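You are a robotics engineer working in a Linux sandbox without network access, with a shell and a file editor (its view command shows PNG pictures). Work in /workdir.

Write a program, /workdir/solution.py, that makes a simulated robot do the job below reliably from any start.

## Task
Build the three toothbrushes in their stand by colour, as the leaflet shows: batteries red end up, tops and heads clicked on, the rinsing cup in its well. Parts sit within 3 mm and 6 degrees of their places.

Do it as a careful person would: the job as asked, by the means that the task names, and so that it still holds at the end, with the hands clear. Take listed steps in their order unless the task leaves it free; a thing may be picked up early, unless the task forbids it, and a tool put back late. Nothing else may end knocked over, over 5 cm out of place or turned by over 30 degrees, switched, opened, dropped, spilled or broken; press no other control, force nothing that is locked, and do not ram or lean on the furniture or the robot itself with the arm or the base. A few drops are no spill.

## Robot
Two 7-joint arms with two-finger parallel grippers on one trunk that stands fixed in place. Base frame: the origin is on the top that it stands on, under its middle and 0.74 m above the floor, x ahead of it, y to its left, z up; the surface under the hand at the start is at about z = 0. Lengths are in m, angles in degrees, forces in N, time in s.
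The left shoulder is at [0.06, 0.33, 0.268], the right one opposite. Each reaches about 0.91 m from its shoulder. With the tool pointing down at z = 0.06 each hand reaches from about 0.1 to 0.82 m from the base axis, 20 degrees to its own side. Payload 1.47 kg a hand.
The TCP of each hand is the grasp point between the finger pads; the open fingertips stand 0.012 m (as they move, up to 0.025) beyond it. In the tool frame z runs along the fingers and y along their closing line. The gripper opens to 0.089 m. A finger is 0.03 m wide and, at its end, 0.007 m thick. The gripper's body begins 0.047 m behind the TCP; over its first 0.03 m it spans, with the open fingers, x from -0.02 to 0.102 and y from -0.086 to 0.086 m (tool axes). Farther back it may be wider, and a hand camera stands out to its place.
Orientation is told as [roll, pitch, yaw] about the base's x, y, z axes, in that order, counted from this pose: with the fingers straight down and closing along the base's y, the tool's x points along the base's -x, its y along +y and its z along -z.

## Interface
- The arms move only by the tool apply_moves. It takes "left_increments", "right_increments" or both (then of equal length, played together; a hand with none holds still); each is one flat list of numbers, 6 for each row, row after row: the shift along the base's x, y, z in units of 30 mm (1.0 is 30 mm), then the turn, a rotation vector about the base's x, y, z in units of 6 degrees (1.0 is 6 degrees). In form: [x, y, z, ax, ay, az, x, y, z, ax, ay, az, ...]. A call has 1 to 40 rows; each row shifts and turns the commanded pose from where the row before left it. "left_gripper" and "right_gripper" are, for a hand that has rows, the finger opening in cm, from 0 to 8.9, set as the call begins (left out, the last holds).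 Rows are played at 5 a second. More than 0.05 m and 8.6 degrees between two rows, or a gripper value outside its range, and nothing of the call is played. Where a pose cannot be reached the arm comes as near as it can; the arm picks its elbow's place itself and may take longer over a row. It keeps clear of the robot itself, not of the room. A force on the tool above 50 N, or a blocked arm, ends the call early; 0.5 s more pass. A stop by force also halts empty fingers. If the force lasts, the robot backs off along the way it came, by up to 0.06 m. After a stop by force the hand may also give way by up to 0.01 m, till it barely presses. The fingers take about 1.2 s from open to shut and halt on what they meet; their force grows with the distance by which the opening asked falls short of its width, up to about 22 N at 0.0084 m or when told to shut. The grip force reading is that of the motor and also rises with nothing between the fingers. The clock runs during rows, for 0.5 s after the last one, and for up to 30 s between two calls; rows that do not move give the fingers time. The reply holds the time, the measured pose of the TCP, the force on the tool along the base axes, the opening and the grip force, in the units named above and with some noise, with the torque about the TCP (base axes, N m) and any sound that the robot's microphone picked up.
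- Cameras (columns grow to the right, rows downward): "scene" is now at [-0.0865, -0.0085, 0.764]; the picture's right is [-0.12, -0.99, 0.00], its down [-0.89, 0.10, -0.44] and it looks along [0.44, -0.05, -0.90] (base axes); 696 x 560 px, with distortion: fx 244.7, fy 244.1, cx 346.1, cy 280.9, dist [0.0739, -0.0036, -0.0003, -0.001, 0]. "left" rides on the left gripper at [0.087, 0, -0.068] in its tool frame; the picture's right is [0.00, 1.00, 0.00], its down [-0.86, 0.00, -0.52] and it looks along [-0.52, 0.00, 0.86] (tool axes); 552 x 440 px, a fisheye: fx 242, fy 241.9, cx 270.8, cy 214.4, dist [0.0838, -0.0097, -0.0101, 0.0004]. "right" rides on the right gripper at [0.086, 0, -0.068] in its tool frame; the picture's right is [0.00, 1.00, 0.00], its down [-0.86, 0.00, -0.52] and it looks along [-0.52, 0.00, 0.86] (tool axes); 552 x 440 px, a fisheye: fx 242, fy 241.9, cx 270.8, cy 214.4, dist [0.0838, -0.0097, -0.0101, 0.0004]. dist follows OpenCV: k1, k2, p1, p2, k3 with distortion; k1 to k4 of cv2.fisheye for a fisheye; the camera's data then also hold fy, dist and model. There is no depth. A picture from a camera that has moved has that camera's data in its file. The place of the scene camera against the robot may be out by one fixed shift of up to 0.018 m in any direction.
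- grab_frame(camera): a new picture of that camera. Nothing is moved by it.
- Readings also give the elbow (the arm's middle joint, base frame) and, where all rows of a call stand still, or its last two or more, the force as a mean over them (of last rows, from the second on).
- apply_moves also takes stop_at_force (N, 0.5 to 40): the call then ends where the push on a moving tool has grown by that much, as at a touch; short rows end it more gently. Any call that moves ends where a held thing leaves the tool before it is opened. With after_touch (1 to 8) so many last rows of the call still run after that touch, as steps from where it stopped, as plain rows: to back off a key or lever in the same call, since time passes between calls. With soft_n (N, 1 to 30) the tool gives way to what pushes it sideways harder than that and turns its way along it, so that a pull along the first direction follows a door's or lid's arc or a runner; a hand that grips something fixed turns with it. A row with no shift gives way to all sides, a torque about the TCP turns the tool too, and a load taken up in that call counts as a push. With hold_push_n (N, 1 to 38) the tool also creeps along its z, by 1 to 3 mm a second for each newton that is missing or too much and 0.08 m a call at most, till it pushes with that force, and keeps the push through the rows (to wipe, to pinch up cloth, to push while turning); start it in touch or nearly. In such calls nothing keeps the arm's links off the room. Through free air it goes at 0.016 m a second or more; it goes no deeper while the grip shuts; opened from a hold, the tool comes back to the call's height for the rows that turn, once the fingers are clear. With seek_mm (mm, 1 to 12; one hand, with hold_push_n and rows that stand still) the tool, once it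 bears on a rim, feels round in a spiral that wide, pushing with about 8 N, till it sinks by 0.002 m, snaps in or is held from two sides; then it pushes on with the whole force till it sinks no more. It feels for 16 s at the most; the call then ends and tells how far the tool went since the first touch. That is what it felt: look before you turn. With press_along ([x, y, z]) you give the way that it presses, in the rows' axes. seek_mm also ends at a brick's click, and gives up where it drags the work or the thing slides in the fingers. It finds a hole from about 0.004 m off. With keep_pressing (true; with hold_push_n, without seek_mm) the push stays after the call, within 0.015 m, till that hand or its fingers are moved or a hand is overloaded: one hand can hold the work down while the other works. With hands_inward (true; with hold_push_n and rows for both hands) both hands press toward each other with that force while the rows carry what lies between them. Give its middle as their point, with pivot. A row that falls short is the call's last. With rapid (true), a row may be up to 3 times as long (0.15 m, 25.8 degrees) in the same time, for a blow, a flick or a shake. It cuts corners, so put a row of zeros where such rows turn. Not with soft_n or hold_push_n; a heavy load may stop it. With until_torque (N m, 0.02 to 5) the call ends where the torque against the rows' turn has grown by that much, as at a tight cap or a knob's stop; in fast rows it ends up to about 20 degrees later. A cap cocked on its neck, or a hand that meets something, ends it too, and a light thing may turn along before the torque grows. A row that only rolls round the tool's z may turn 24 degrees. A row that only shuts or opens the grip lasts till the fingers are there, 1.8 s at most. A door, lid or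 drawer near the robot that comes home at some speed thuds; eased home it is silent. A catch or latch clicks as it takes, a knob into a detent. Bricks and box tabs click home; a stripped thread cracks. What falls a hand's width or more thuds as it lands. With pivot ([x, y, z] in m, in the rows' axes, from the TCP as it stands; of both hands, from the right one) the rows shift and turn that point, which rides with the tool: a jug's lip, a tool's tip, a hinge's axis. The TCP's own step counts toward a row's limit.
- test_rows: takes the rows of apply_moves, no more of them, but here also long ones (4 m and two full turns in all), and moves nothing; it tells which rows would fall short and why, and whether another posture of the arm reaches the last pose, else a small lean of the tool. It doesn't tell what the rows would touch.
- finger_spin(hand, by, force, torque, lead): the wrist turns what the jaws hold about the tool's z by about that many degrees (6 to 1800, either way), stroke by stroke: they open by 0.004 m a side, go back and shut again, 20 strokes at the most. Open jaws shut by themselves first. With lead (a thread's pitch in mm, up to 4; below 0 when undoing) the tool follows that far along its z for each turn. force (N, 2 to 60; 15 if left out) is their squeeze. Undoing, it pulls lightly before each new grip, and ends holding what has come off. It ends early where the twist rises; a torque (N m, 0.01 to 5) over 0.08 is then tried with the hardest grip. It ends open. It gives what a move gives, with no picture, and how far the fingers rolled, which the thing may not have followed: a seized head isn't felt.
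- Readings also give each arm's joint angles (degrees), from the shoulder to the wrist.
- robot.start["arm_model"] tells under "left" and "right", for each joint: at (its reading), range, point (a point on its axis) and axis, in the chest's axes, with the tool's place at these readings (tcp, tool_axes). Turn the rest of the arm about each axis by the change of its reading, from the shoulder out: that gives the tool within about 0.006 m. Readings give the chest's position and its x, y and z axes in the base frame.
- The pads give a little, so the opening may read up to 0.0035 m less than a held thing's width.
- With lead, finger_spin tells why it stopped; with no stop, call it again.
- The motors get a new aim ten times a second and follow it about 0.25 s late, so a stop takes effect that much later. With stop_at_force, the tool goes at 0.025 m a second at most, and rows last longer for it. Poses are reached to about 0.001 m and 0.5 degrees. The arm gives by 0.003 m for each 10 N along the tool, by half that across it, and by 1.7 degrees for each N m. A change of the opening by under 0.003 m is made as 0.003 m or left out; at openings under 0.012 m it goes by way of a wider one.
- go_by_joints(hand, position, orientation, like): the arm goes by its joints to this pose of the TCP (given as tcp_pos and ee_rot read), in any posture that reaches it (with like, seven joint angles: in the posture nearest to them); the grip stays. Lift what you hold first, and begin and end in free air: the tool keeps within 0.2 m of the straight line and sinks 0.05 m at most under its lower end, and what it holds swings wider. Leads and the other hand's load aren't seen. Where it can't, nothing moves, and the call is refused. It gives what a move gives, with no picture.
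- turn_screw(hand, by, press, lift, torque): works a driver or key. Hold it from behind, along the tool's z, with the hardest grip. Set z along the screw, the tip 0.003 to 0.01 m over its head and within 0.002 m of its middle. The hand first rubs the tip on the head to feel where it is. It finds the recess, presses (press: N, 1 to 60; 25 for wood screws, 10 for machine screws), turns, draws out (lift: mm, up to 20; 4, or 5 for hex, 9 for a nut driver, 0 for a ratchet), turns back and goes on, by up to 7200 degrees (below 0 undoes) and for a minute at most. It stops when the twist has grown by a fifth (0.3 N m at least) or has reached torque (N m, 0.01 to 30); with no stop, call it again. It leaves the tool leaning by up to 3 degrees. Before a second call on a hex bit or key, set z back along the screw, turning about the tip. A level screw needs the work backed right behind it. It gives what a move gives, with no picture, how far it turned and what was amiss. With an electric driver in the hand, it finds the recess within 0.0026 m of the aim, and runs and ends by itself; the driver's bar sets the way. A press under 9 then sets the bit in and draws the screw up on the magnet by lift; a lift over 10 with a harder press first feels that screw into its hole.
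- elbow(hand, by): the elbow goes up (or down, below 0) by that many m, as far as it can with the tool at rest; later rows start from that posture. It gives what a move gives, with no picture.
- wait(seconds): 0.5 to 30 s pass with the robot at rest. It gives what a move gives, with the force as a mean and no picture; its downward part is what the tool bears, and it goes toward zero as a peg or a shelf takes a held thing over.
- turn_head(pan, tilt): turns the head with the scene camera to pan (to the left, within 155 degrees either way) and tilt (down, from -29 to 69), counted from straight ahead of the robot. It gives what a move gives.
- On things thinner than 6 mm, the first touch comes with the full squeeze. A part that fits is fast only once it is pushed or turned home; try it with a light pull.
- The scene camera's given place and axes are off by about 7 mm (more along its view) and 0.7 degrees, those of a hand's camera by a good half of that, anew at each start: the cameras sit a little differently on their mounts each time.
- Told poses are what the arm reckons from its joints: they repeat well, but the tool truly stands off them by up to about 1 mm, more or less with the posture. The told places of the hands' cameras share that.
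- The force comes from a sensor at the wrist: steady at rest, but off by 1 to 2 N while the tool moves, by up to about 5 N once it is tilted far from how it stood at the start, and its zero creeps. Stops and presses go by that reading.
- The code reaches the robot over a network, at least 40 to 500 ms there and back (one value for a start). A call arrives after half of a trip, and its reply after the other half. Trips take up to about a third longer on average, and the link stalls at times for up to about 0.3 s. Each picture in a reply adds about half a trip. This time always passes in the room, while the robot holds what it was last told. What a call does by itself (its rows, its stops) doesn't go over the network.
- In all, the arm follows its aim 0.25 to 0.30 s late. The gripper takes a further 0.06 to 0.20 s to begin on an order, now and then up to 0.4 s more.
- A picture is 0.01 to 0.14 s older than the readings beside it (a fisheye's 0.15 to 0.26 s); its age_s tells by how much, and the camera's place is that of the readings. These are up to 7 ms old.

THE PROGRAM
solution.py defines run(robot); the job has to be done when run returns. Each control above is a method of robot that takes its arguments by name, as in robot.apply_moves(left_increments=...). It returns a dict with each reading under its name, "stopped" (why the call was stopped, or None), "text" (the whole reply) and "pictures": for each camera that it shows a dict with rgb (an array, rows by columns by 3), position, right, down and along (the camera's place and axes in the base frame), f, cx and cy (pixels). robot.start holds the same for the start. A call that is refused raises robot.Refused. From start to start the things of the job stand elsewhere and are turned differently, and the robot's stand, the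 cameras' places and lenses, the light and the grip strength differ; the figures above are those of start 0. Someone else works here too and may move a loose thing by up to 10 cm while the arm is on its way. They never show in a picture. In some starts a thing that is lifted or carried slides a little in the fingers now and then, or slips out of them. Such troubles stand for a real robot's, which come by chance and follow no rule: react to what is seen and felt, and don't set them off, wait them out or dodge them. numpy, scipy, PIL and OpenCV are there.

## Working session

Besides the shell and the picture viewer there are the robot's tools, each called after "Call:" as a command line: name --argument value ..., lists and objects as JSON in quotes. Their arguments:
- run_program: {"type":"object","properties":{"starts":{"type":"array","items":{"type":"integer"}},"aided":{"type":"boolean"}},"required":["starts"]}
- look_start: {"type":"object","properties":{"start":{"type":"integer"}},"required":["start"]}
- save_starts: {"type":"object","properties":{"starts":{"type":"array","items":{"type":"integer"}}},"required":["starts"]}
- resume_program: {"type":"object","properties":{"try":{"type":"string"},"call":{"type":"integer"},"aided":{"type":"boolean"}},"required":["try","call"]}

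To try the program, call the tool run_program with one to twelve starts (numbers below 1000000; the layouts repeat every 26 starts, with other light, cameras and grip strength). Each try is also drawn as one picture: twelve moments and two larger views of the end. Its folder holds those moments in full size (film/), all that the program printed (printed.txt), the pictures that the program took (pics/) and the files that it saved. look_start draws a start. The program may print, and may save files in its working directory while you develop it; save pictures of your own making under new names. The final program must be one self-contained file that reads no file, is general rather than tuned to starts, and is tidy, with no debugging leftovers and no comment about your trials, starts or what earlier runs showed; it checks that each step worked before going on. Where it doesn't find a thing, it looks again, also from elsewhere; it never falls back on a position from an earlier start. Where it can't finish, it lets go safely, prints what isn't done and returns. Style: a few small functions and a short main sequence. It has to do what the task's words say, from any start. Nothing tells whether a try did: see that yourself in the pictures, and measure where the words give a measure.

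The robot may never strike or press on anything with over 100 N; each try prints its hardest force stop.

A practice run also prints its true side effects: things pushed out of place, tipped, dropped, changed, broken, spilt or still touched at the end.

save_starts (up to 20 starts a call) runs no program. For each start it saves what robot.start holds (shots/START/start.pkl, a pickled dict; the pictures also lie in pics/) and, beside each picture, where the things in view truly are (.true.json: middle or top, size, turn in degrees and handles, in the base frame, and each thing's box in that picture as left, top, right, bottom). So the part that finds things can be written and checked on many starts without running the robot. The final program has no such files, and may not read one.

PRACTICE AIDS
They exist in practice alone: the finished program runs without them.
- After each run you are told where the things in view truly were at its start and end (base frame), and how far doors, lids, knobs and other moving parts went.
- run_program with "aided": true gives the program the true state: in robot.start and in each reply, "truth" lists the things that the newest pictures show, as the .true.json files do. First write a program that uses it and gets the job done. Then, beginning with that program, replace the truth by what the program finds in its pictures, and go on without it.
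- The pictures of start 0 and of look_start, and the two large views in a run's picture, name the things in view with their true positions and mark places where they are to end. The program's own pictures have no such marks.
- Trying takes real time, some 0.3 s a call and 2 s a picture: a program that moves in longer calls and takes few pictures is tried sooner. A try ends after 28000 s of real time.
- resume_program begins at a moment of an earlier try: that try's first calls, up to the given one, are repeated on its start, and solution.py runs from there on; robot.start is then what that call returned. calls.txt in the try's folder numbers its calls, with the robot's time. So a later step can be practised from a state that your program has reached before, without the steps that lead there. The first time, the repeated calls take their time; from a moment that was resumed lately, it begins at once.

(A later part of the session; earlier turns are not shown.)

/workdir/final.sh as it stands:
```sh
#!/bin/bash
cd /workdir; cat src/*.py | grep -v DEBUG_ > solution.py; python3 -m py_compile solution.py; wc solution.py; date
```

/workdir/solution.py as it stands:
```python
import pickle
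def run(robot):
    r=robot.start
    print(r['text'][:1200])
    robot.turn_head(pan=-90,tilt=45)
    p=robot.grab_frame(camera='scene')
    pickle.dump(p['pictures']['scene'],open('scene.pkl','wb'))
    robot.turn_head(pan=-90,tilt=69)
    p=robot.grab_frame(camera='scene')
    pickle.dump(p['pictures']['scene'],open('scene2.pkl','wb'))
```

View /workdir/v.png

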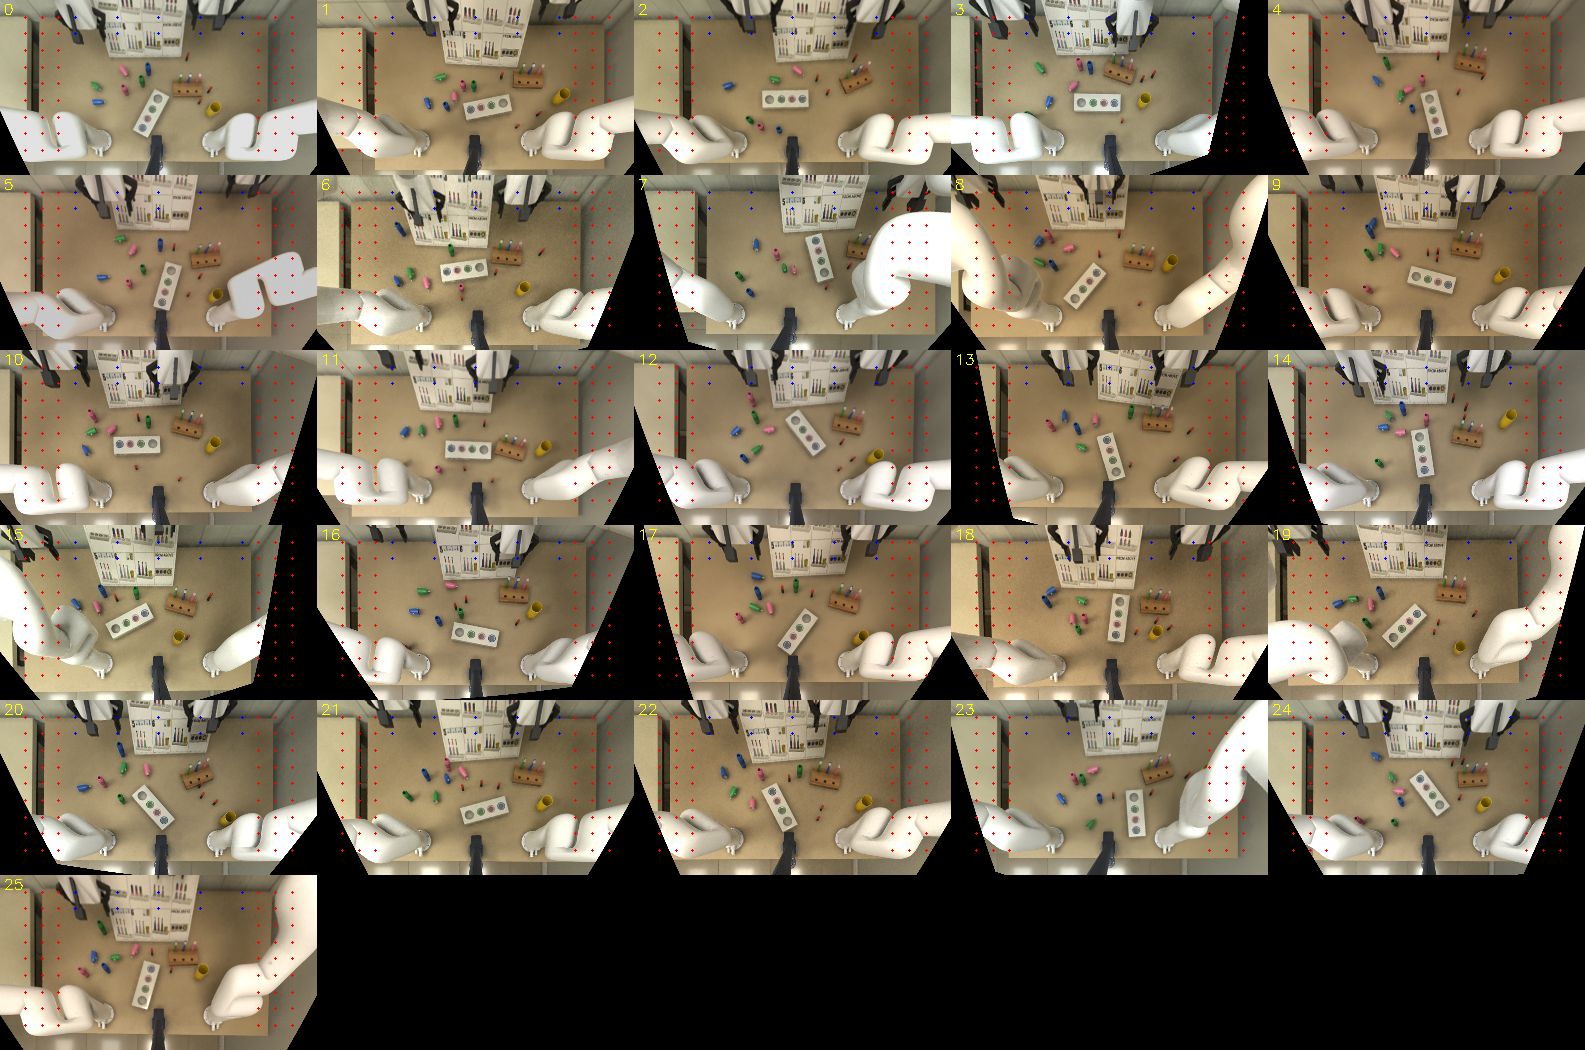

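```bash
cd /workdir; ./final.sh; wc -l src/*.py solution.py; cat src/a_base.py src/b_things.py
```

```text
 1342  8305 65763 solution.py
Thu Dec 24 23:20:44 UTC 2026
    87 src/a_base.py
    84 src/b_things.py
   159 src/c_see.py
   195 src/d_find.py
   210 src/e_hand.py
   347 src/f_bench.py
   276 src/g_work.py
  1342 solution.py
  2700 total
"""Builds three toothbrushes in their stand in the leaflet's order, then puts the cup in its well.

Poses are 4 x 4 matrices in the base frame. A part's z is its axis and its button or bristles face -x.
A hand's z runs from the TCP back to the wrist, its fingers close along y and its camera sits at -x.
"""
from contextlib import suppress
from dataclasses import dataclass
from itertools import product

import cv2
import numpy as np
from numpy.linalg import inv, norm
from scipy.optimize import minimize
from scipy.spatial.transform import Rotation

MM = 0.001


class Setback(Exception):
    """A step did not work, so the robot has to look again."""


# ---------------------------------------------------------------- geometry

def pose(place=(0, 0, 0), yaw=0.0, pitch=0.0):
    (c, cp), (s, sp) = np.cos(np.radians([yaw, pitch])), np.sin(np.radians([yaw, pitch]))
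    x, y, z = place
    return np.array([[c * cp, -s, c * sp, x], [s * cp, c, s * sp, y], [-sp, 0, cp, z], [0, 0, 0, 1]])


def put(T, points):
    return points @ T[:3, :3].T + T[:3, 3]


def raised(T, height):
    return pose((0, 0, height)) @ T


def moved(T, step):
    """T after a shift and a turn (rotation vector) about its own origin, both in base axes."""
    T = T.copy()
    T[:3, :3] = Rotation.from_rotvec(step[3:]).as_matrix() @ T[:3, :3]
    T[:3, 3] += step[:3]
    return T


def step_between(A, B):
    return np.r_[B[:3, 3] - A[:3, 3], Rotation.from_matrix(B[:3, :3] @ A[:3, :3].T).as_rotvec()]


def apart(A, B):
    """The distance between two poses, with a degree counted as nearly two millimetres."""
    return norm(step_between(A, B) * [1, 1, 1, .1, .1, .1])


def yaw_of(T):
    return np.degrees(np.arctan2(-T[0, 1], T[1, 1]))


def pitch_of(T):
    return np.degrees(np.arctan2(-T[2, 0], T[2, 2]))


def wrapped(angle):
    return (angle + 180) % 360 - 180


def unit(v):
    return v / (norm(v, axis=-1, keepdims=True) + 1e-12)


def lathe(*profile, sides=32):
    """Points of a round body about z, from (height, radius) pairs in mm."""
    heights, radii = np.transpose(profile)
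    levels = np.union1d(heights, np.arange(heights[0], heights[-1], 10))
    a = np.linspace(0, 2 * np.pi, sides, endpoint=False)
    return np.array([(r * c, r * s, z) for z, r in zip(levels, np.interp(levels, heights, radii))
                     for c, s in zip(np.cos(a), np.sin(a))]) * MM


def lattice(xs, ys, zs):
    return np.array(list(product(xs, ys, zs)), float) * MM


def slab(xs, ys, top):
    """Points on the top and the bottom of a box, from its limits in mm."""
    return lattice(*(np.linspace(a, b, int((b - a) / 10) + 1) for a, b in (xs, ys)), [0, top])


# ---------------------------------------------------------------- the things of the job

@dataclass(eq=False)
class Kind:
    name: str
    pieces: list                # convex pieces of its outline: (points, colour), None for the part's own colour
    length: float
    width: float
    pinch: float                # how far above its foot the pads take it
    middle: float               # how far above its foot the middle of its coloured body is
    lying: tuple                # height of the middle of its foot, and its pitch, when it lies on the table
    seat: float                 # height of its foot once it is built in
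    rim: float                  # height of what it has to pass to get there
    entered: float              # with its foot below this height it is past that rim
    click: float = 0            # the push that clicks it home
    squeeze: float = 1          # by how much at most the fingers are told to close beyond its width
    mark: np.ndarray = None     # white spot that shows its front


def spot(radius, height, *depths):
    """Points of a round spot that faces -x."""
    across = np.linspace(-radius, radius, 9)
    points = lattice(np.negative(depths), across, across)
    return points[norm(points[:, 1:], axis=1) <= radius * MM] + [0, 0, height * MM]


GRIP = Kind('grip', [(lathe((0, 12.8), (25, 14.8), (66, 14.8)), None),
                     (lathe((66, 11.7), (72, 11.7), (74, 10.3)), None)],
            length=.074, width=.0296, pinch=.055, middle=.036, lying=(.0148, 90), seat=.010, rim=.030, entered=.017)
BATTERY = Kind('battery', [(lathe((0, 7), (31, 7)), 'black'), (lathe((31, 7), (49, 7)), 'shiny red')],
               length=.050, width=.014, pinch=.050, middle=.040, lying=(.007, 90), seat=.046, rim=.084, entered=.065)
TOP = Kind('top', [(lathe((0, 14.7), (15, 14.6), (30, 14.2), (42, 13.2), (52, 10.7), (58, 8.2), (58.7, 6.4)), None)],
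           length=.074, width=.029, pinch=.035, middle=.029, lying=(.016, 94), seat=.076, rim=.097, entered=.0805,
           click=24, mark=spot(4.5, 33, 14.2))
HEAD = Kind('head', [(lathe((0, 7.5), (14, 7.2), (32, 4.1)), None), (lathe((32, 4.1), (44, 3.3), (60, 3.3)), None),
                     (put(pose((0, 0, .066), pitch=90), lathe((-3, 6.9), (1, 6.9), (4.5, 5.8))), None)],
            length=.073, width=.014, pinch=.034, middle=.029, lying=(.0075, 90), seat=.134, rim=.1495, entered=.147,
            click=18, mark=spot(6, 66, 5, 8, 11))
CROWN = [(lathe((32, 4.1), (44, 2.1), (60, 2.1)), (1, 0)),     # a head's neck, disc and bristles as the cameras show them
         (put(pose((0, 0, .0664), pitch=90), lathe((-3, 6.2), (2.5, 6.2), (3.5, 5.2))), (1, 0)),
         (put(pose((0, 0, .0664), pitch=90), lathe((-10.2, 6.5), (-3, 6.5))), (0, 1))]
CUP = Kind('cup', [(lathe((0, 22.7), (80, 29.1), (82, 27.8)), None)],
           length=.082, width=.058, pinch=.065, middle=.041, lying=(.0227, 85.5), seat=.010, rim=.030, entered=.016, squeeze=.0055)

COLOURS = ('blue', 'pink', 'green')
WELLS = {'blue': .06, 'pink': 0, 'green': -.06, 'yellow': -.128}       # along the stand's y; its front faces -x
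RINGS = [(lathe((30, 22.2), sides=48) + [0, WELLS[colour], 0], colour) for colour in COLOURS]
STAND = slab((-52, 43), (-168.5, 94), 30)
BLOCK = slab((-50, 50), (-85, 85), 15)
PEGS = lattice([-26, 26], [-50, 0, 50], [18, 25, 32])       # along both sides of the block, as its half turn is not known
DECK = .032         # no higher than this are the stand and the block's pegs
PEG = .018          # height of a head's foot on its peg
LEAFLET = np.r_[put(pose(pitch=27), lattice([0], range(-210, 211, 15), range(0, 301, 15))),
                put(pose(pitch=27), lattice(range(15, 70, 15), [-210, 210], range(150, 301, 15))),
                lattice(range(60, 200, 15), [-210, 210], range(0, 100, 15))]


@dataclass(eq=False)
class Part:
    kind: Kind
    colour: str
    pose: np.ndarray = None     # None while it is not known where it is
    handled: bool = False
    lost: bool = False          # its pose is in doubt after a setback
    clicked: bool = False
    built: bool = False

    def __str__(self):
        return f'{self.colour} {self.kind.name}' + ' (red end up)' * (self.kind is BATTERY)

    @property
    def pieces(self):
        return [(points, colour or self.colour) for points, colour in self.kind.pieces]

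    @property
    def tint(self):
        return 'red' if self.kind is BATTERY else self.colour

    @property
    def points(self):
        mark = [] if self.kind.mark is None else [self.kind.mark[::7]]
        return np.concatenate([points[::3] for points, _ in self.pieces] + mark + [[[0, 0, self.kind.length]]])
```

```bash
cd /workdir; cat src/c_see.py src/d_find.py
```

```text
# ---------------------------------------------------------------- seeing

TABLE_RGB = np.array([.59, .50, .37], np.float32)
HUES = {'blue': (195, 250, .12), 'green': (72, 160, .22), 'pink': (325, 374, .27), 'red': (356, 378, .58),
        'yellow': (37, 58, .66), 'wood': (18, 33, .5)}      # hue from, hue to, least saturation
CELL = 3 * MM
GRID = np.stack(np.meshgrid(np.arange(0, .72, CELL), np.arange(-.63, .63, CELL), [0], indexing='ij'), -1)[:, :, 0]


def sample(image, pixels):
    flat = pixels.reshape(len(pixels), -1, 2).astype(np.float32)
    return cv2.remap(image, flat, None, cv2.INTER_LINEAR).reshape(pixels.shape[:-1] + image.shape[2:])


class View:
    """A hand camera's picture, colour-balanced on the table. mount is that camera's measured error of place."""

    def __init__(self, picture, mount):
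        self.picture, self.mount, self.masks = picture, mount, {}
        self.told = pose(picture['position'])
        self.told[:3, :3] = Rotation.from_matrix(np.c_[picture['right'], picture['down'], picture['along']]).as_matrix()
        rgb = picture['rgb'].astype(np.float32)
        table = sample(rgb, self.pixels(GRID[30:180:4, 20:-20:4])).reshape(-1, 3)
        table = table[table[:, 0] > .5 * np.percentile(table[:, 0], 98)]
        gain = TABLE_RGB / np.median(table, axis=0)
        self.rgb = np.minimum(rgb * gain, 255 * gain.min())     # so that glare stays white
        self.hue, self.saturation, self.value = cv2.split(cv2.cvtColor(cv2.GaussianBlur(self.rgb, (0, 0), .7), cv2.COLOR_RGB2HSV))

    @property
    def frame(self):
        return self.told @ self.mount

    def project(self, rays):
        lens = self.picture
        side = norm(rays[..., :2], axis=-1) + 1e-12
        angle = np.minimum(np.arctan2(side, rays[..., 2]), 1.45)
        scale = angle * np.polyval([*lens['dist'][::-1], 1], angle ** 2) / side
        return rays[..., :2] * scale[..., None] * [lens['f'], lens['fy']] + [lens['cx'], lens['cy']]

    def pixels(self, points):
        return self.project(put(inv(self.frame), points))

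    def mask(self, colour):
        if colour not in self.masks:
            chroma = self.saturation * self.value
            if colour == 'dark':
                mask = (self.value < .27) & (chroma < .075)
            elif colour == 'black':     # a battery's glossy sleeve, which mirrors the table
                around = cv2.medianBlur(np.uint8(np.clip(self.value, 0, 1) * 255), 51) / 255
                mask = (self.mask('dark') > 0) | (self.value < .72 * around) & (self.mask('shiny red') == 0)
            elif colour == 'shiny red':
                mask = self.mask('red') + self.mask('pink') > 0
            elif colour == 'open':      # not hidden by the hand, the lens's rim or a part
                mask = sum(self.mask(other) for other in ('dark', *WELLS)) == 0
                mask[int(self.picture['cy']) + 165:] = False
            elif colour == 'white':
                mask = (self.saturation < .26) & (self.value > .3)
            else:
                low, high, least = HUES[colour]
                mask = ((self.hue - low) % 360 < high - low) & (self.saturation > least) & (chroma > .03)
            self.masks[colour] = mask.astype(np.float32)
        return self.masks[colour]


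def shares(views, points, *colours):
    """Per colour and point, the share of the views with a free sight of the point that show the colour there."""
    hits = seen = 0
    for view in views:
        pixels = view.pixels(points)
        steepness = np.maximum(unit(view.frame[:3, 3] - points)[..., 2], 0) ** 2
        free, *found = (sample(view.mask(colour), pixels) for colour in ('open', *colours))
        hits, seen = hits + steepness * np.array(found), seen + steepness * np.maximum(found, free)
    return hits / np.maximum(seen, .08 * len(views))


def outline(pieces, T):
    """Per convex piece at T (camera axes): the points of its silhouette that others leave free, and the normals there."""
    bodies = [put(T, points) for points, _ in pieces]
    axis = unit(np.concatenate(bodies).mean(0))
    plane = np.linalg.svd(axis[None])[2][1:]
    plane[1] = np.cross(axis, plane[0])

    def flat(points):
        return points @ plane.T / np.maximum(points @ axis, 1e-3)[:, None]

    rims = [body[cv2.convexHull(flat(body).astype(np.float32) * 1e3, returnPoints=False)[:, 0]] for body in bodies]
    for i, rim in enumerate(rims):
        ahead = np.roll(rim, -1, 0)
        along = np.r_[0, np.cumsum(norm(unit(ahead) - unit(rim), axis=1))]
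        count = int(np.clip(along[-1] / .007, 4, 100))
        spots = np.interp(np.linspace(0, along[-1], count, endpoint=False), along, np.arange(len(along)))
        edge, part = spots.astype(int), spots[:, None] % 1
        points, normals = rim[edge] * (1 - part) + ahead[edge] * part, unit(np.cross(ahead[edge], rim[edge]))
        free = np.ones(len(points), bool)
        for j, other in enumerate(rims):
            if j > i or j < i and pieces[j][1] == pieces[i][1]:
                free &= ((unit(points) + .002 * normals) @ np.cross(np.roll(other, -1, 0), other).T > 0).any(1)
        yield points[free], normals[free]


def edges(view, pieces, T, reach, floor):
    """Outline points and normals (camera axes) in free sight, and how many pixels farther out the real edge lies."""
    found, f = [np.zeros((0, 7))], view.picture['f']
    local = inv(view.frame) @ T
    steps = np.arange(-1, 1.001, 1 / np.ceil(2 * max(2, reach * f / norm(local[:3, 3])) + 4))
    steps *= len(steps) // 2 / 2
    middles = (steps[1:] + steps[:-1]) / 2
    for (points, normals), (_, colour) in zip(outline(pieces, local), pieces):
        if not len(points):
            continue
        pixels = view.project(unit(points)[:, None] + normals[:, None] * steps[:, None] / f)
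        inside = sample(view.mask(colour), pixels) > .5
        nearness = np.where(inside[:, :-1] & ~inside[:, 1:] & (abs(middles) < steps[-1] - 2), abs(middles), np.inf)
        window = np.clip(nearness.argmin(1)[:, None] + np.arange(-4, 5), 0, len(middles) - 1)
        change = np.diff(sample(view.rgb, pixels), axis=1)[np.arange(len(points))[:, None], window]
        slope = np.maximum((change * unit(change.sum(1))[:, None]).sum(2), 0) ** 2 + 1e-12
        offset = np.where(np.isfinite(nearness.min(1)), (slope * middles[window]).sum(1) / slope.sum(1), np.inf)
        outside = len(steps) // 2 + 5
        clear = (sample(view.mask('open'), pixels[:, outside]) > .5) | inside[:, outside]
        keep = (clear | np.isfinite(offset)) & (put(view.frame, points)[:, 2] > floor)
        found.append(np.c_[points, normals, offset][keep])
    found = np.concatenate(found)
    return found[:, :3], found[:, 3:6], found[:, 6]


def on_table(shift=10 * MM, turn=0):
    """Freedoms for fit: likely steps (shift, rotation vector) of a thing that rests on something."""
    return np.diag([shift, shift, 0, 0, 0, np.radians(turn)])


def fit(views, pieces, T, freedoms, floor=-1, reaches=(9, 6, 3, 2), calibrate=False):
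    """Moves T until the outline lies on the edges in the views; also gives the share of the outline that does.

    With calibrate, the mount of the camera that took the views is fitted too.
    """
    play = np.diag([4 * MM, 4 * MM, 8 * MM, .005, .005, .005]) * calibrate
    total, match = np.zeros(len(freedoms) + 6), 0
    for reach in reaches:
        rows, offsets, scales = [], [], []
        for view in views:
            points, normals, offset = edges(view, pieces, T, reach * MM, floor)
            scale = view.picture['f'] / norm(points, axis=1)
            outward = normals @ view.frame[:3, :3].T
            by_thing = np.c_[outward, np.cross(put(view.frame, points) - T[:3, 3], outward)] @ freedoms.T
            rows.append(np.c_[by_thing, -np.c_[normals, np.cross(points, normals)] @ play] * scale[:, None])
            offsets.append(offset)
            scales.append(scale)
        rows, offsets, scales = map(np.concatenate, (rows, offsets, scales))
        hit, step = np.isfinite(offsets), np.zeros(len(total))
        for _ in range(4):
            weighted = rows[hit].T / (1 + ((offsets - rows @ step) / np.maximum(scales * reach * MM / 4, .6))[hit] ** 2)
            step = np.linalg.solve(weighted @ rows[hit] + np.eye(len(step)), weighted @ offsets[hit] - total)
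        total += step
        T = moved(T, step[:-6] @ freedoms)
        views[0].mount[:] = views[0].mount @ moved(np.eye(4), step[-6:] @ play)
        match = np.sum(abs(offsets - rows @ step) < np.maximum(1, scales * .8 * MM)) / max(len(offsets), 25)
    return T, match


# ---------------------------------------------------------------- finding

def best_match(layers, yaws):
    """The place and yaw where templates fit maps of the table best. layers: (map, template points, weight)."""
    best, half = (-np.inf, None), 90
    for yaw in yaws:
        total = 0
        for chart, points, weight in layers:
            kernel = np.zeros((2 * half + 1,) * 2, np.float32)
            cells = np.round(put(pose(yaw=yaw), points)[:, :2] / CELL).astype(int) + half
            np.add.at(kernel, tuple(cells.T), weight / len(points))
            total = total + cv2.filter2D(chart.astype(np.float32), -1, kernel, borderType=cv2.BORDER_CONSTANT)
        if total.max() > best[0]:
            best = total.max(), pose(GRID.reshape(-1, 3)[total.argmax()], yaw)
    return best


def find_box(views, box, colour):
    """The pose of the stand or the block (but for a half turn), or None."""
    chart, = shares(views, GRID + box.max(0) * [0, 0, 1], colour)
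    outward = np.sign(box - box.mean(0))
    border = ((box == box.min(0)) | (box == box.max(0)))[:, :2].any(1)
    layers = [(chart, box, 1), (chart, (box - 5 * MM * outward)[border], 1), (chart, (box + 8 * MM * outward)[border], -1)]
    score, T = best_match(layers, range(0, 180, 3))
    return fit(views, [(box, colour)], T, on_table(turn=3))[0] if score > 1 else None


def find_stand(views):
    def ringed(T):
        return sum(shares(views, put(T, .9 * ring + .1 * ring.mean(0)), colour).mean() for ring, colour in RINGS)

    T = find_box(views, STAND, 'white')
    return None if T is None else max(T, T @ pose(STAND.mean(0) * [2, 2, 0], 180), key=ringed)


def find_leaflet(views):
    white, = shares(views, GRID, 'white')
    foot = lattice(range(4, 60, 8), range(-205, 206, 10), [0])
    front = lattice([-5, -12, -20], range(-205, 206, 10), [0])
    sides = lattice(range(4, 40, 4), [-225, -215, 215, 225], [0])
    score, T = best_match([(white, foot, 1), (white, front, -.7), (white, sides, -.3)], range(-40, 41, 2))
    return T if score > .45 else None


def filled(views, part, poses, size=.5):
    """For each pose, how much of the part's core (its body scaled by size) shows in its colours."""
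    parts = []
    for points, colour in part.pieces:
        core = size * points[::max(1, len(points) // 47)] + (1 - size) * points.mean(0)
        parts.append(shares(views, np.array([put(T, core) for T in poses]), colour)[0].mean(1))
    return np.mean(parts, axis=0)


def blobs(chart):
    count, _, stats, middles = cv2.connectedComponentsWithStats((chart > .6).astype(np.uint8))
    return [GRID[0, 0] + np.r_[middles[i, ::-1], 0] * CELL for i in range(1, count) if stats[i, cv2.CC_STAT_AREA] > 2]


def upright(T):
    return T[2, 2] > .99


def slope_of(T):
    """The heading of a part's axis and its angle from the vertical."""
    return np.degrees([np.arctan2(T[1, 2], T[0, 2]), np.arccos(np.clip(T[2, 2], -1, 1))])


def sloped_pose(kind, middle, yaw, pitch):
    """A part by the place of its coloured middle and the slope of its axis. A top's button then faces sideways."""
    return pose(middle, yaw, pitch) @ pose((0, 0, -kind.middle), -90)


def lying_pose(kind, place, yaw):
    height, pitch = kind.lying
    return sloped_pose(kind, (*place[:2], height + kind.middle * np.cos(np.radians(pitch))), yaw, pitch)


def refit(views, part, T, reaches=(9, 6, 3, 2)):
    """Fits a resting part near T. The score is 1 if both its edges and its inside show as they should."""
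    floor = DECK if T[2, 3] > 5 * MM and upright(T) else -1
    T, match = fit(views, part.pieces, T, on_table(turn=0 if upright(T) else 15), floor, reaches)
    return T, match * min(1, filled(views, part, [T])[0] / .6)


def guesses(views, part, high, low, loose):
    for place in filter(loose, blobs(high)):
        for foot in (0, PEG) if part.kind is HEAD else (0,):
            yield pose(place + [0, 0, foot])
    for place in filter(loose, blobs(low)):
        poses = [lying_pose(part.kind, place, yaw) for yaw in range(0, 360, 15)]
        best = filled(views, part, poses, size=1).argmax()
        yield from (poses[best], poses[best - 12])


def overlap(a, b):
    axes = [put(T, np.outer(np.linspace(.15, .65, 6), [0, 0, part.kind.length])) for part, T in (a, b)]
    return norm(axes[0][:, None] - axes[1], axis=2).min() < .3 * (a[0].kind.width + b[0].kind.width)


def find_parts(views, parts, loose):
    """Sets the poses of the parts that are found at places that loose() accepts, and None for the others."""
    tints = sorted({part.tint for part in parts})
    high, low = (dict(zip(tints, shares(views, GRID + [0, 0, z * MM], *tints))) for z in (42, 9))
    found = []
    for part in {(part.kind, part.tint): part for part in parts}.values():
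        for T in guesses(views, part, high[part.tint], low[part.tint], loose):
            if filled(views, part, [T])[0] > .3:
                found.append((*refit(views, part, T, (13, 9, 6, 3, 2)), part))
    taken = []
    for part in parts:
        part.pose = None
    for T, score, like in sorted(found, key=lambda entry: -entry[1]):
        part = next((p for p in parts if p.pose is None and (p.kind, p.tint) == (like.kind, like.tint)), None)
        if part and score > .35 and not any(overlap((part, T), other) for other in taken):
            taken.append((part, T))
            part.pose = faced(views, part, T)[0] if upright(T) else T


def find_fallen(views, part, free):
    """The best pose and its score for a part at any height and slope, where free() accepts the points of its axis."""
    kind, chance, best = part.kind, np.random.default_rng(0), (None, 0)
    axis = np.outer(np.linspace(.1, .8, 5), [0, 0, kind.length])
    layers = [GRID + [0, 0, z * MM] for z in (9, 25, 42, 68)]
    for place in blobs(np.max([shares(views, layer, part.tint)[0] * free(layer) for layer in layers], axis=0)):
        cells = lattice(range(-39, 40, 3), range(-39, 40, 3), range(6, 82, 3)) + place
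        cells = cells[(shares(views, cells, part.tint)[0] > .75) & free(cells)]
        if len(cells) < 25:
            continue
        tries = np.c_[chance.choice(cells, 900), chance.uniform(0, 360, 900), np.degrees(np.arccos(chance.uniform(-.7, 1, 900)))]
        for spread in (3, 2, 1, 0):
            poses = np.array([sloped_pose(kind, middle, yaw, pitch) for *middle, yaw, pitch in tries])
            score = filled(views, part, poses, size=1) * free(np.array([put(T, axis) for T in poses])).mean(1)
            leaders = tries[np.argsort(-score)[:15]]
            tries = np.repeat(leaders, 20, axis=0) + chance.normal(0, spread, (300, 5)) * [MM, MM, MM, 3, 3]
        *middle, yaw, pitch = leaders[0]
        for start in (sloped_pose(kind, middle, yaw, pitch), sloped_pose(kind, middle, yaw + 180, 180 - pitch)):
            freedoms = np.r_[np.eye(3, 6) * 10 * MM, np.c_[np.zeros((2, 3)), start[:3, :2].T] * .25]
            T, match = fit(views, part.pieces, start, freedoms, reaches=(9, 6, 4, 3, 2))
            T = sloped_pose(kind, put(T, np.array([0, 0, kind.middle])), *slope_of(T) * [1, not upright(T)])
            score = match * min(1, filled(views, part, [T])[0] / .6)
            if score > best[1] and free(put(T, axis)).all() and norm(T[:3, 3] - start[:3, 3]) < .025:
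                best = T, score
    return best


def faced(views, part, T):
    """T turned about its axis so that the button or bristles are where the views show them, and how well they show."""
    if part.kind.mark is None:
        return T, 0
    turns = np.arange(-180, 180, 1.0)
    poses = np.array([T @ pose(yaw=turn) for turn in turns])
    marks = np.array([put(P, part.kind.mark) for P in poses])
    beside = 1.15 * np.ptp(part.kind.mark[:, 2]) * T[:3, 2]
    hits = seen = 0
    for view in views:
        sight = view.frame[:3, 3] - marks.mean(1)
        facing = np.clip((unit(sight) * -poses[:, :3, 0]).sum(1) * 3, 0, 1) / norm(sight, axis=1) ** 2
        weight = facing * (sample(view.value, view.pixels(marks)) > .05).mean(1)
        pale = 1 - view.mask(part.colour) if part.kind is TOP else view.rgb.min(2) * (view.saturation < .36)
        on, above, below = (sample(pale, view.pixels(marks + shift)).mean(1) for shift in (0, beside, -beside))
        hits, seen = hits + weight * (on - (above + below) / 2), seen + weight
    score = hits / np.maximum(seen, .3 * np.max(seen) + 1e-9)
    peak = np.maximum(score - .6 * score.max(), 0) * (abs(wrapped(turns - turns[score.argmax()])) < 60)
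    return T @ pose(yaw=np.angle(peak @ np.exp(1j * np.radians(turns)), deg=True)), score.max()


def crown_faced(view, T):
    """A standing head's pose turned so that a drawing of its crown is most like the view, and how like it that is."""
    middle = put(T, CROWN[1][0].mean(0)[None])
    half = int(17 * MM * view.picture['f'] / norm(middle - view.frame[:3, 3]))
    corner, size = view.pixels(middle)[0].round() - half, (2 * half + 1,) * 2
    rgb = cv2.getRectSubPix(view.rgb, size, tuple(corner + half)).reshape(-1, 3)
    tones = rgb / (rgb.sum(1, keepdims=True) + .05)

    def unlike(guess):
        canvas = np.zeros((*np.multiply(size, 8), 2), np.float32)
        pieces = [(put(T @ pose(yaw=guess[0]), points), paint) for points, paint in CROWN]
        for points, paint in sorted(pieces, key=lambda piece: -norm(piece[0].mean(0) - view.frame[:3, 3])):
            pixels = (view.pixels(points) - corner - guess[1:]) * 8 + 3.5
            cv2.fillConvexPoly(canvas, cv2.convexHull(np.int32(pixels * 16)), paint, shift=4)
        drawing = cv2.GaussianBlur(cv2.resize(canvas, size, interpolation=cv2.INTER_AREA), (0, 0), .8).reshape(-1, 2)
        drawing = np.c_[drawing, 1 - drawing.sum(1)]
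        body, bristles, _ = paints = np.linalg.lstsq(drawing, tones, rcond=None)[0]
        return (drawing @ paints - tones).var(0).sum() / tones.var(0).sum() + (np.ptp(bristles) > .6 * np.ptp(body))

    def refined(start):
        simplex = start + np.r_[np.zeros((1, 3)), np.diag([10, 2, 2])]
        return minimize(unlike, start, method='Nelder-Mead', options={'initial_simplex': simplex, 'xatol': .1, 'fatol': 1})

    shifts = np.linspace(-.3, .3, 5) * half
    starts = sorted(np.array(list(product(range(0, 360, 30), shifts, shifts))), key=unlike)
    best = min(map(refined, starts[:5]), key=lambda result: result.fun)
    return T @ pose(yaw=best.x[0]), 1 - best.fun
```

```bash
cd /workdir; cat src/e_hand.py
```

```text
# ---------------------------------------------------------------- the hands

WRIST = np.array([0, 0, .247])
OPEN = .088
ROBOT = np.concatenate([lathe((0, 65), (12, 65), (13, 50), (330, 50), sides=12) + [.06, y, 0] for y in (.33, -.33)]
                       + [lathe((0, 44), (60, 44), sides=12), lattice(range(-40, 66, 15), [-25, 0, 25], [70, 110]),
                          lattice([-20, 10], [-25, 0, 25], range(110, 280, 20))])
ROOM = np.array([.78, -.70])                # the walls ahead and to the right begin no nearer than this


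def fingertips(opening):
    return np.interp(opening, [.03, .05, .089], [.025, .0226, .012])


def hand_boxes(opening):
    """Boxes (lowest corner, highest corner) that hold the half of the hand at y > 0, and the way that its pad closes."""
    pad, tip = opening / MM / 2, fingertips(opening) / MM
    out, bend, up = (np.interp(pad, [0, 15, 29, 44.5], link) for link in ([51, 65, 76, 87], [31, 32, 39, 48], [37, 43, 52, 66]))
    ys = np.linspace(pad + 13, out, 6)
    zs = np.interp((ys[1:] + ys[:-1]) / 2, [ys[0], pad + 30, out], [42 - tip, bend, up])
    return MM * np.array([[(-15, pad - 8, -tip), (15, pad + 9, 45 - tip)],
                          [(-15, pad, 10 - tip), (15, pad + 13, 45 - tip)],
                          *([(-9, inner, z), (9, outer, up + 24)] for inner, outer, z in zip([pad, *ys[1:]], ys[1:], zs)),
                          [(-33, 0, 47), (22, 53, 80)],
                          [(-37, 0, 70), (37, 53, 150)],
                          [(30, 0, 82), (56, 17, 122)],
                          [(-111, 0, 80), (-76, 14, 100)],
                          [(-100, 0, 67), (-76, 14, 80)],
                          [(-90, 0, 85), (-37, 14, 125)],
                          [(-42, 0, 150), (42, 42, 200)],
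                          [(-95, 0, 205), (95, 125, 290)]])


def crowding(T, boxes, obstacles):
    """0 where the boxes at T have plenty of room, more the nearer they come to things, infinite where they touch."""
    local = put(inv(T), obstacles[norm(obstacles - put(T, WRIST / 2), axis=1) < .24])
    local[:, 1] = abs(local[:, 1])
    beyond = np.maximum(np.maximum(boxes[:, 0] - local[:, None], local[:, None] - boxes[:, 1]), 0)
    corners = put(T, boxes[:, list(product((0, 1), repeat=3)), [0, 1, 2]].reshape(-1, 8, 3))
    room = np.minimum(ROOM[0] - corners[..., 0], corners[..., 1] - ROOM[1]).min(1)
    gaps = np.minimum(np.sqrt((beyond ** 2).sum(2).min(0, initial=1)), room)
    gaps[2:] = np.minimum(gaps[2:], corners[2:, :, 2].min(1))
    return np.inf if min(gaps.min(), corners[..., 2].min()) < 1.5 * MM else np.sum(np.maximum(1 - gaps / (25 * MM), 0) ** 3) * 3


def rows_along(start, path, stride=np.inf, turn=np.inf):
    rows = []
    for A, B in zip([start] + path, path):
        step = step_between(A, B)
        count = int(np.ceil(max(norm(step[:3]) / stride, np.degrees(norm(step[3:])) / turn, 1)))
        rows += [np.r_[step[:3] / .03, np.degrees(step[3:]) / 6] / count] * count
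    return rows


class Arm:
    """An arm's kinematics. It works with its third joint at zero, which keeps the elbow up and off the walls."""

    def __init__(self, start, side):
        model, chest = start['arm_model'][side], start['chest position']
        self.sign = 1 if side == 'left' else -1
        self.zero, self.range = np.array(model['at']), np.transpose(model['range'])
        self.points, self.axes = np.add(model['point'], chest), unit(np.array(model['axis']))
        self.shoulder, self.home = self.points[1], pose(np.add(model['tcp'], chest))
        self.home[:3, :3] = Rotation.from_matrix(np.transpose(model['tool_axes']) * [-1, 1, -1]).as_matrix()

    def chain(self, joints):
        """The hand's pose, and each joint's place and axis."""
        T, places, axes = np.eye(4), [], []
        turns = Rotation.from_rotvec(self.axes * (joints - self.zero)[:, None], degrees=True).as_matrix()
        for point, axis, turn in zip(self.points, self.axes, turns):
            places.append(put(T, point))
            axes.append(T[:3, :3] @ axis)
            T = T @ np.r_[np.c_[turn, point - turn @ point], [[0, 0, 0, 1]]]
        return T @ self.home, np.array(places), np.array(axes)

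    def posture(self, T):
        """The joint angles that put the hand at T, or None."""
        joints = np.array([-self.sign * self.bearing(T), -20, 0, 110, 0, 80, self.twist(T)])
        for _ in range(30):
            H, places, axes = self.chain(joints)
            if apart(H, T) < .1 * MM:
                joints[6] = wrapped(joints[6])
                free = np.all(joints > self.range[0] + 3) and np.all(joints < self.range[1] - 3)
                return joints if free and joints[5] > 5 and places[3, 1] > ROOM[1] + .09 else None
            jacobian = np.c_[np.cross(axes, H[:3, 3] - places), axes].T * (np.arange(7) != 2)
            step = np.degrees(np.linalg.pinv(jacobian) @ step_between(H, T))
            joints += step * min(1, 20 / abs(step).max())

    def bearing(self, T):
        x, y, _ = put(T, WRIST) - self.shoulder
        return np.degrees(np.arctan2(y, x))

    def twist(self, T):
        """About how far the wrist is wound from the middle of its range."""
        return wrapped(self.sign * (yaw_of(T) - self.bearing(T)) - 180)

    def effort(self, T):
        """How awkward a pose is: for the wrist, for the arm's reach and for its room beside the other arm."""
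        arm, twist = put(T, WRIST) - self.shoulder, abs(self.twist(T))
        if twist > 168 or norm(arm[:2]) < .15 or norm(arm) > .70:
            return np.inf
        outward = -T[:2, 2] @ unit(arm[:2])     # pointing outward straightens the wrist, where it may flip over
        wrist_room, tip_room = norm(np.array([put(T, WRIST), T[:3, 3]])[:, :2] - self.shoulder[:2] * [1, -1], axis=1)
        strains = [(twist - 130) / 30, (.27 - norm(arm[:2])) / .045, (norm(arm) - .55) / .06,
                   (outward - .25) / .15, (.34 - wrist_room) / .04, (.26 - tip_room) / .02]
        return np.sum(np.maximum(strains, 0) ** 2) + (pitch_of(T) / 35) ** 2


class Hand:
    def __init__(self, robot, side):
        self.robot, self.side, self.arm = robot, side, Arm(robot.start, side)
        self.rest = pose((.30, .50 * self.arm.sign, .32), 150 * self.arm.sign)
        self.aloft = pose((.24, .20 * self.arm.sign, .60), 145 * self.arm.sign)     # turns the shoulder's bulge away
        self.mount = np.eye(4)
        self.load = self.hold = None    # the part it holds, and that part's pose in the hand
        self.read(robot.start)

    def read(self, reply):
        """Takes in a call's readings and tells why the call was stopped, if it was."""
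        self.pose = pose(reply[f'{self.side}_tcp_pos'])
        self.pose[:3, :3] = Rotation.from_euler('xyz', reply[f'{self.side}_ee_rot'], degrees=True).as_matrix()
        self.opening, self.joints = reply[f'{self.side}_opening'], reply[f'{self.side}_joint angles']
        self.support = reply[f'{self.side}_wrist_force'][2]
        if self.load and any(sound in str(reply.get('heard')) for sound in ('snap', 'click')):
            self.load.clicked = True
        if self.load and (self.opening < self.load.kind.width / 3 or 'left the tool' in str(reply['stopped'])):
            part, self.load, part.pose = self.load, None, None
            raise Setback(f'the {part} slipped out of the fingers')
        return reply['stopped']

    def look(self):
        self.read(self.robot.wait(seconds=.5))
        return View(self.robot.grab_frame(camera=self.side)['pictures'][self.side], self.mount)

    @property
    def held(self):
        return self.pose @ self.hold

    def check_load(self, slide=5 * MM, shift=.5 * MM):
        """Measures in a picture how the held part has slid in the fingers, and gives that picture."""
        view, closing, freedoms = self.look(), self.pose[:3, 1], np.zeros((3, 6))
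        freedoms[:, :3] = [0, 0, slide], 2 * MM * closing, shift * np.cross(closing, [0, 0, 1])
        T, match = fit([view], self.load.pieces, self.held, freedoms, self.load.kind.rim, (12, 8, 5, 3, 2))
        DEBUG_held(self, 'over', view, T, match)
        if match < .25:
            raise Setback(f'the {self.load} does not sit in the fingers as it should')
        self.hold = inv(self.pose) @ T
        return view

    def can_follow(self, path):
        increments = {f'{self.side}_increments': np.ravel(rows_along(self.pose, path)).tolist()}
        try:
            return 'every row is in reach' in self.robot.test_rows(**increments)['text']
        except self.robot.Refused:
            return False

    def play(self, T=None, stride=.045, still=0, **options):
        """Moves straight to T, stays for so many rows, and tells why it was stopped if it was."""
        rows = rows_along(self.pose, [] if T is None else [T], stride, 8.4) + [np.zeros(6)] * still
        return self.read(self.robot.apply_moves(**{f'{self.side}_increments': np.ravel(rows[:40]).tolist()}, **options))

    def move(self, T, slack=5 * MM, **options):
        """Moves straight through free air."""
        if self.play(T, **options) or apart(self.pose, T) > slack:
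            raise Setback(f'the {self.side} hand did not get where it was going')

    def swing(self, goal):
        """Goes to these joint angles in hops so short that the robot takes them directly; by rows where it declines."""
        hops = int(abs(goal - self.joints)[:6].max() / 65) + 1
        for joints in np.linspace(self.joints, goal, hops + 1)[1:]:
            path = [self.arm.chain(between)[0] for between in np.linspace(self.joints, joints, 9)[1:]]
            position, angles = path[-1][:3, 3], Rotation.from_matrix(path[-1][:3, :3]).as_euler('xyz', degrees=True)
            try:
                if self.read(self.robot.go_by_joints(hand=self.side, position=position.tolist(),
                                                     orientation=angles.tolist(), like=joints.tolist())):
                    raise Setback(f'the {self.side} arm was stopped on its way')
            except self.robot.Refused:
                for T in path:
                    self.move(T)

    def line_up(self, T):
        """Brings the foot of the held part as exactly as can be to where it is with the hand at T."""
        self.move(T, still=1)
        for _ in range(4):
            miss = (T @ self.hold - self.held)[:3, 3] * [1, 1, 0]
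            if norm(miss) < .4 * MM:
                break
            self.move(pose(.8 * miss) @ self.pose, still=1)

    def lift(self, height, still=0):
        self.move(raised(self.pose, height), slack=12 * MM, stride=.02, still=still)

    def lower(self, depth, force):
        """Goes down by depth or till it meets something, and tells whether it did."""
        return bool(self.play(raised(self.pose, -depth), stride=2 * MM, stop_at_force=force))

    def press(self, force, **options):
        self.play(still=14, hold_push_n=force, press_along=[0, 0, -1], **options)

    def ease(self, unloaded):
        """Rises till the hand no longer presses on anything."""
        for _ in range(5):
            if self.support - unloaded < 2:
                break
            self.play(raised(self.pose, .3 * MM * (self.support - unloaded)), still=2)

    def set_opening(self, opening):
        self.play(still=4, **{f'{self.side}_gripper': round(opening * 100, 2)})
```

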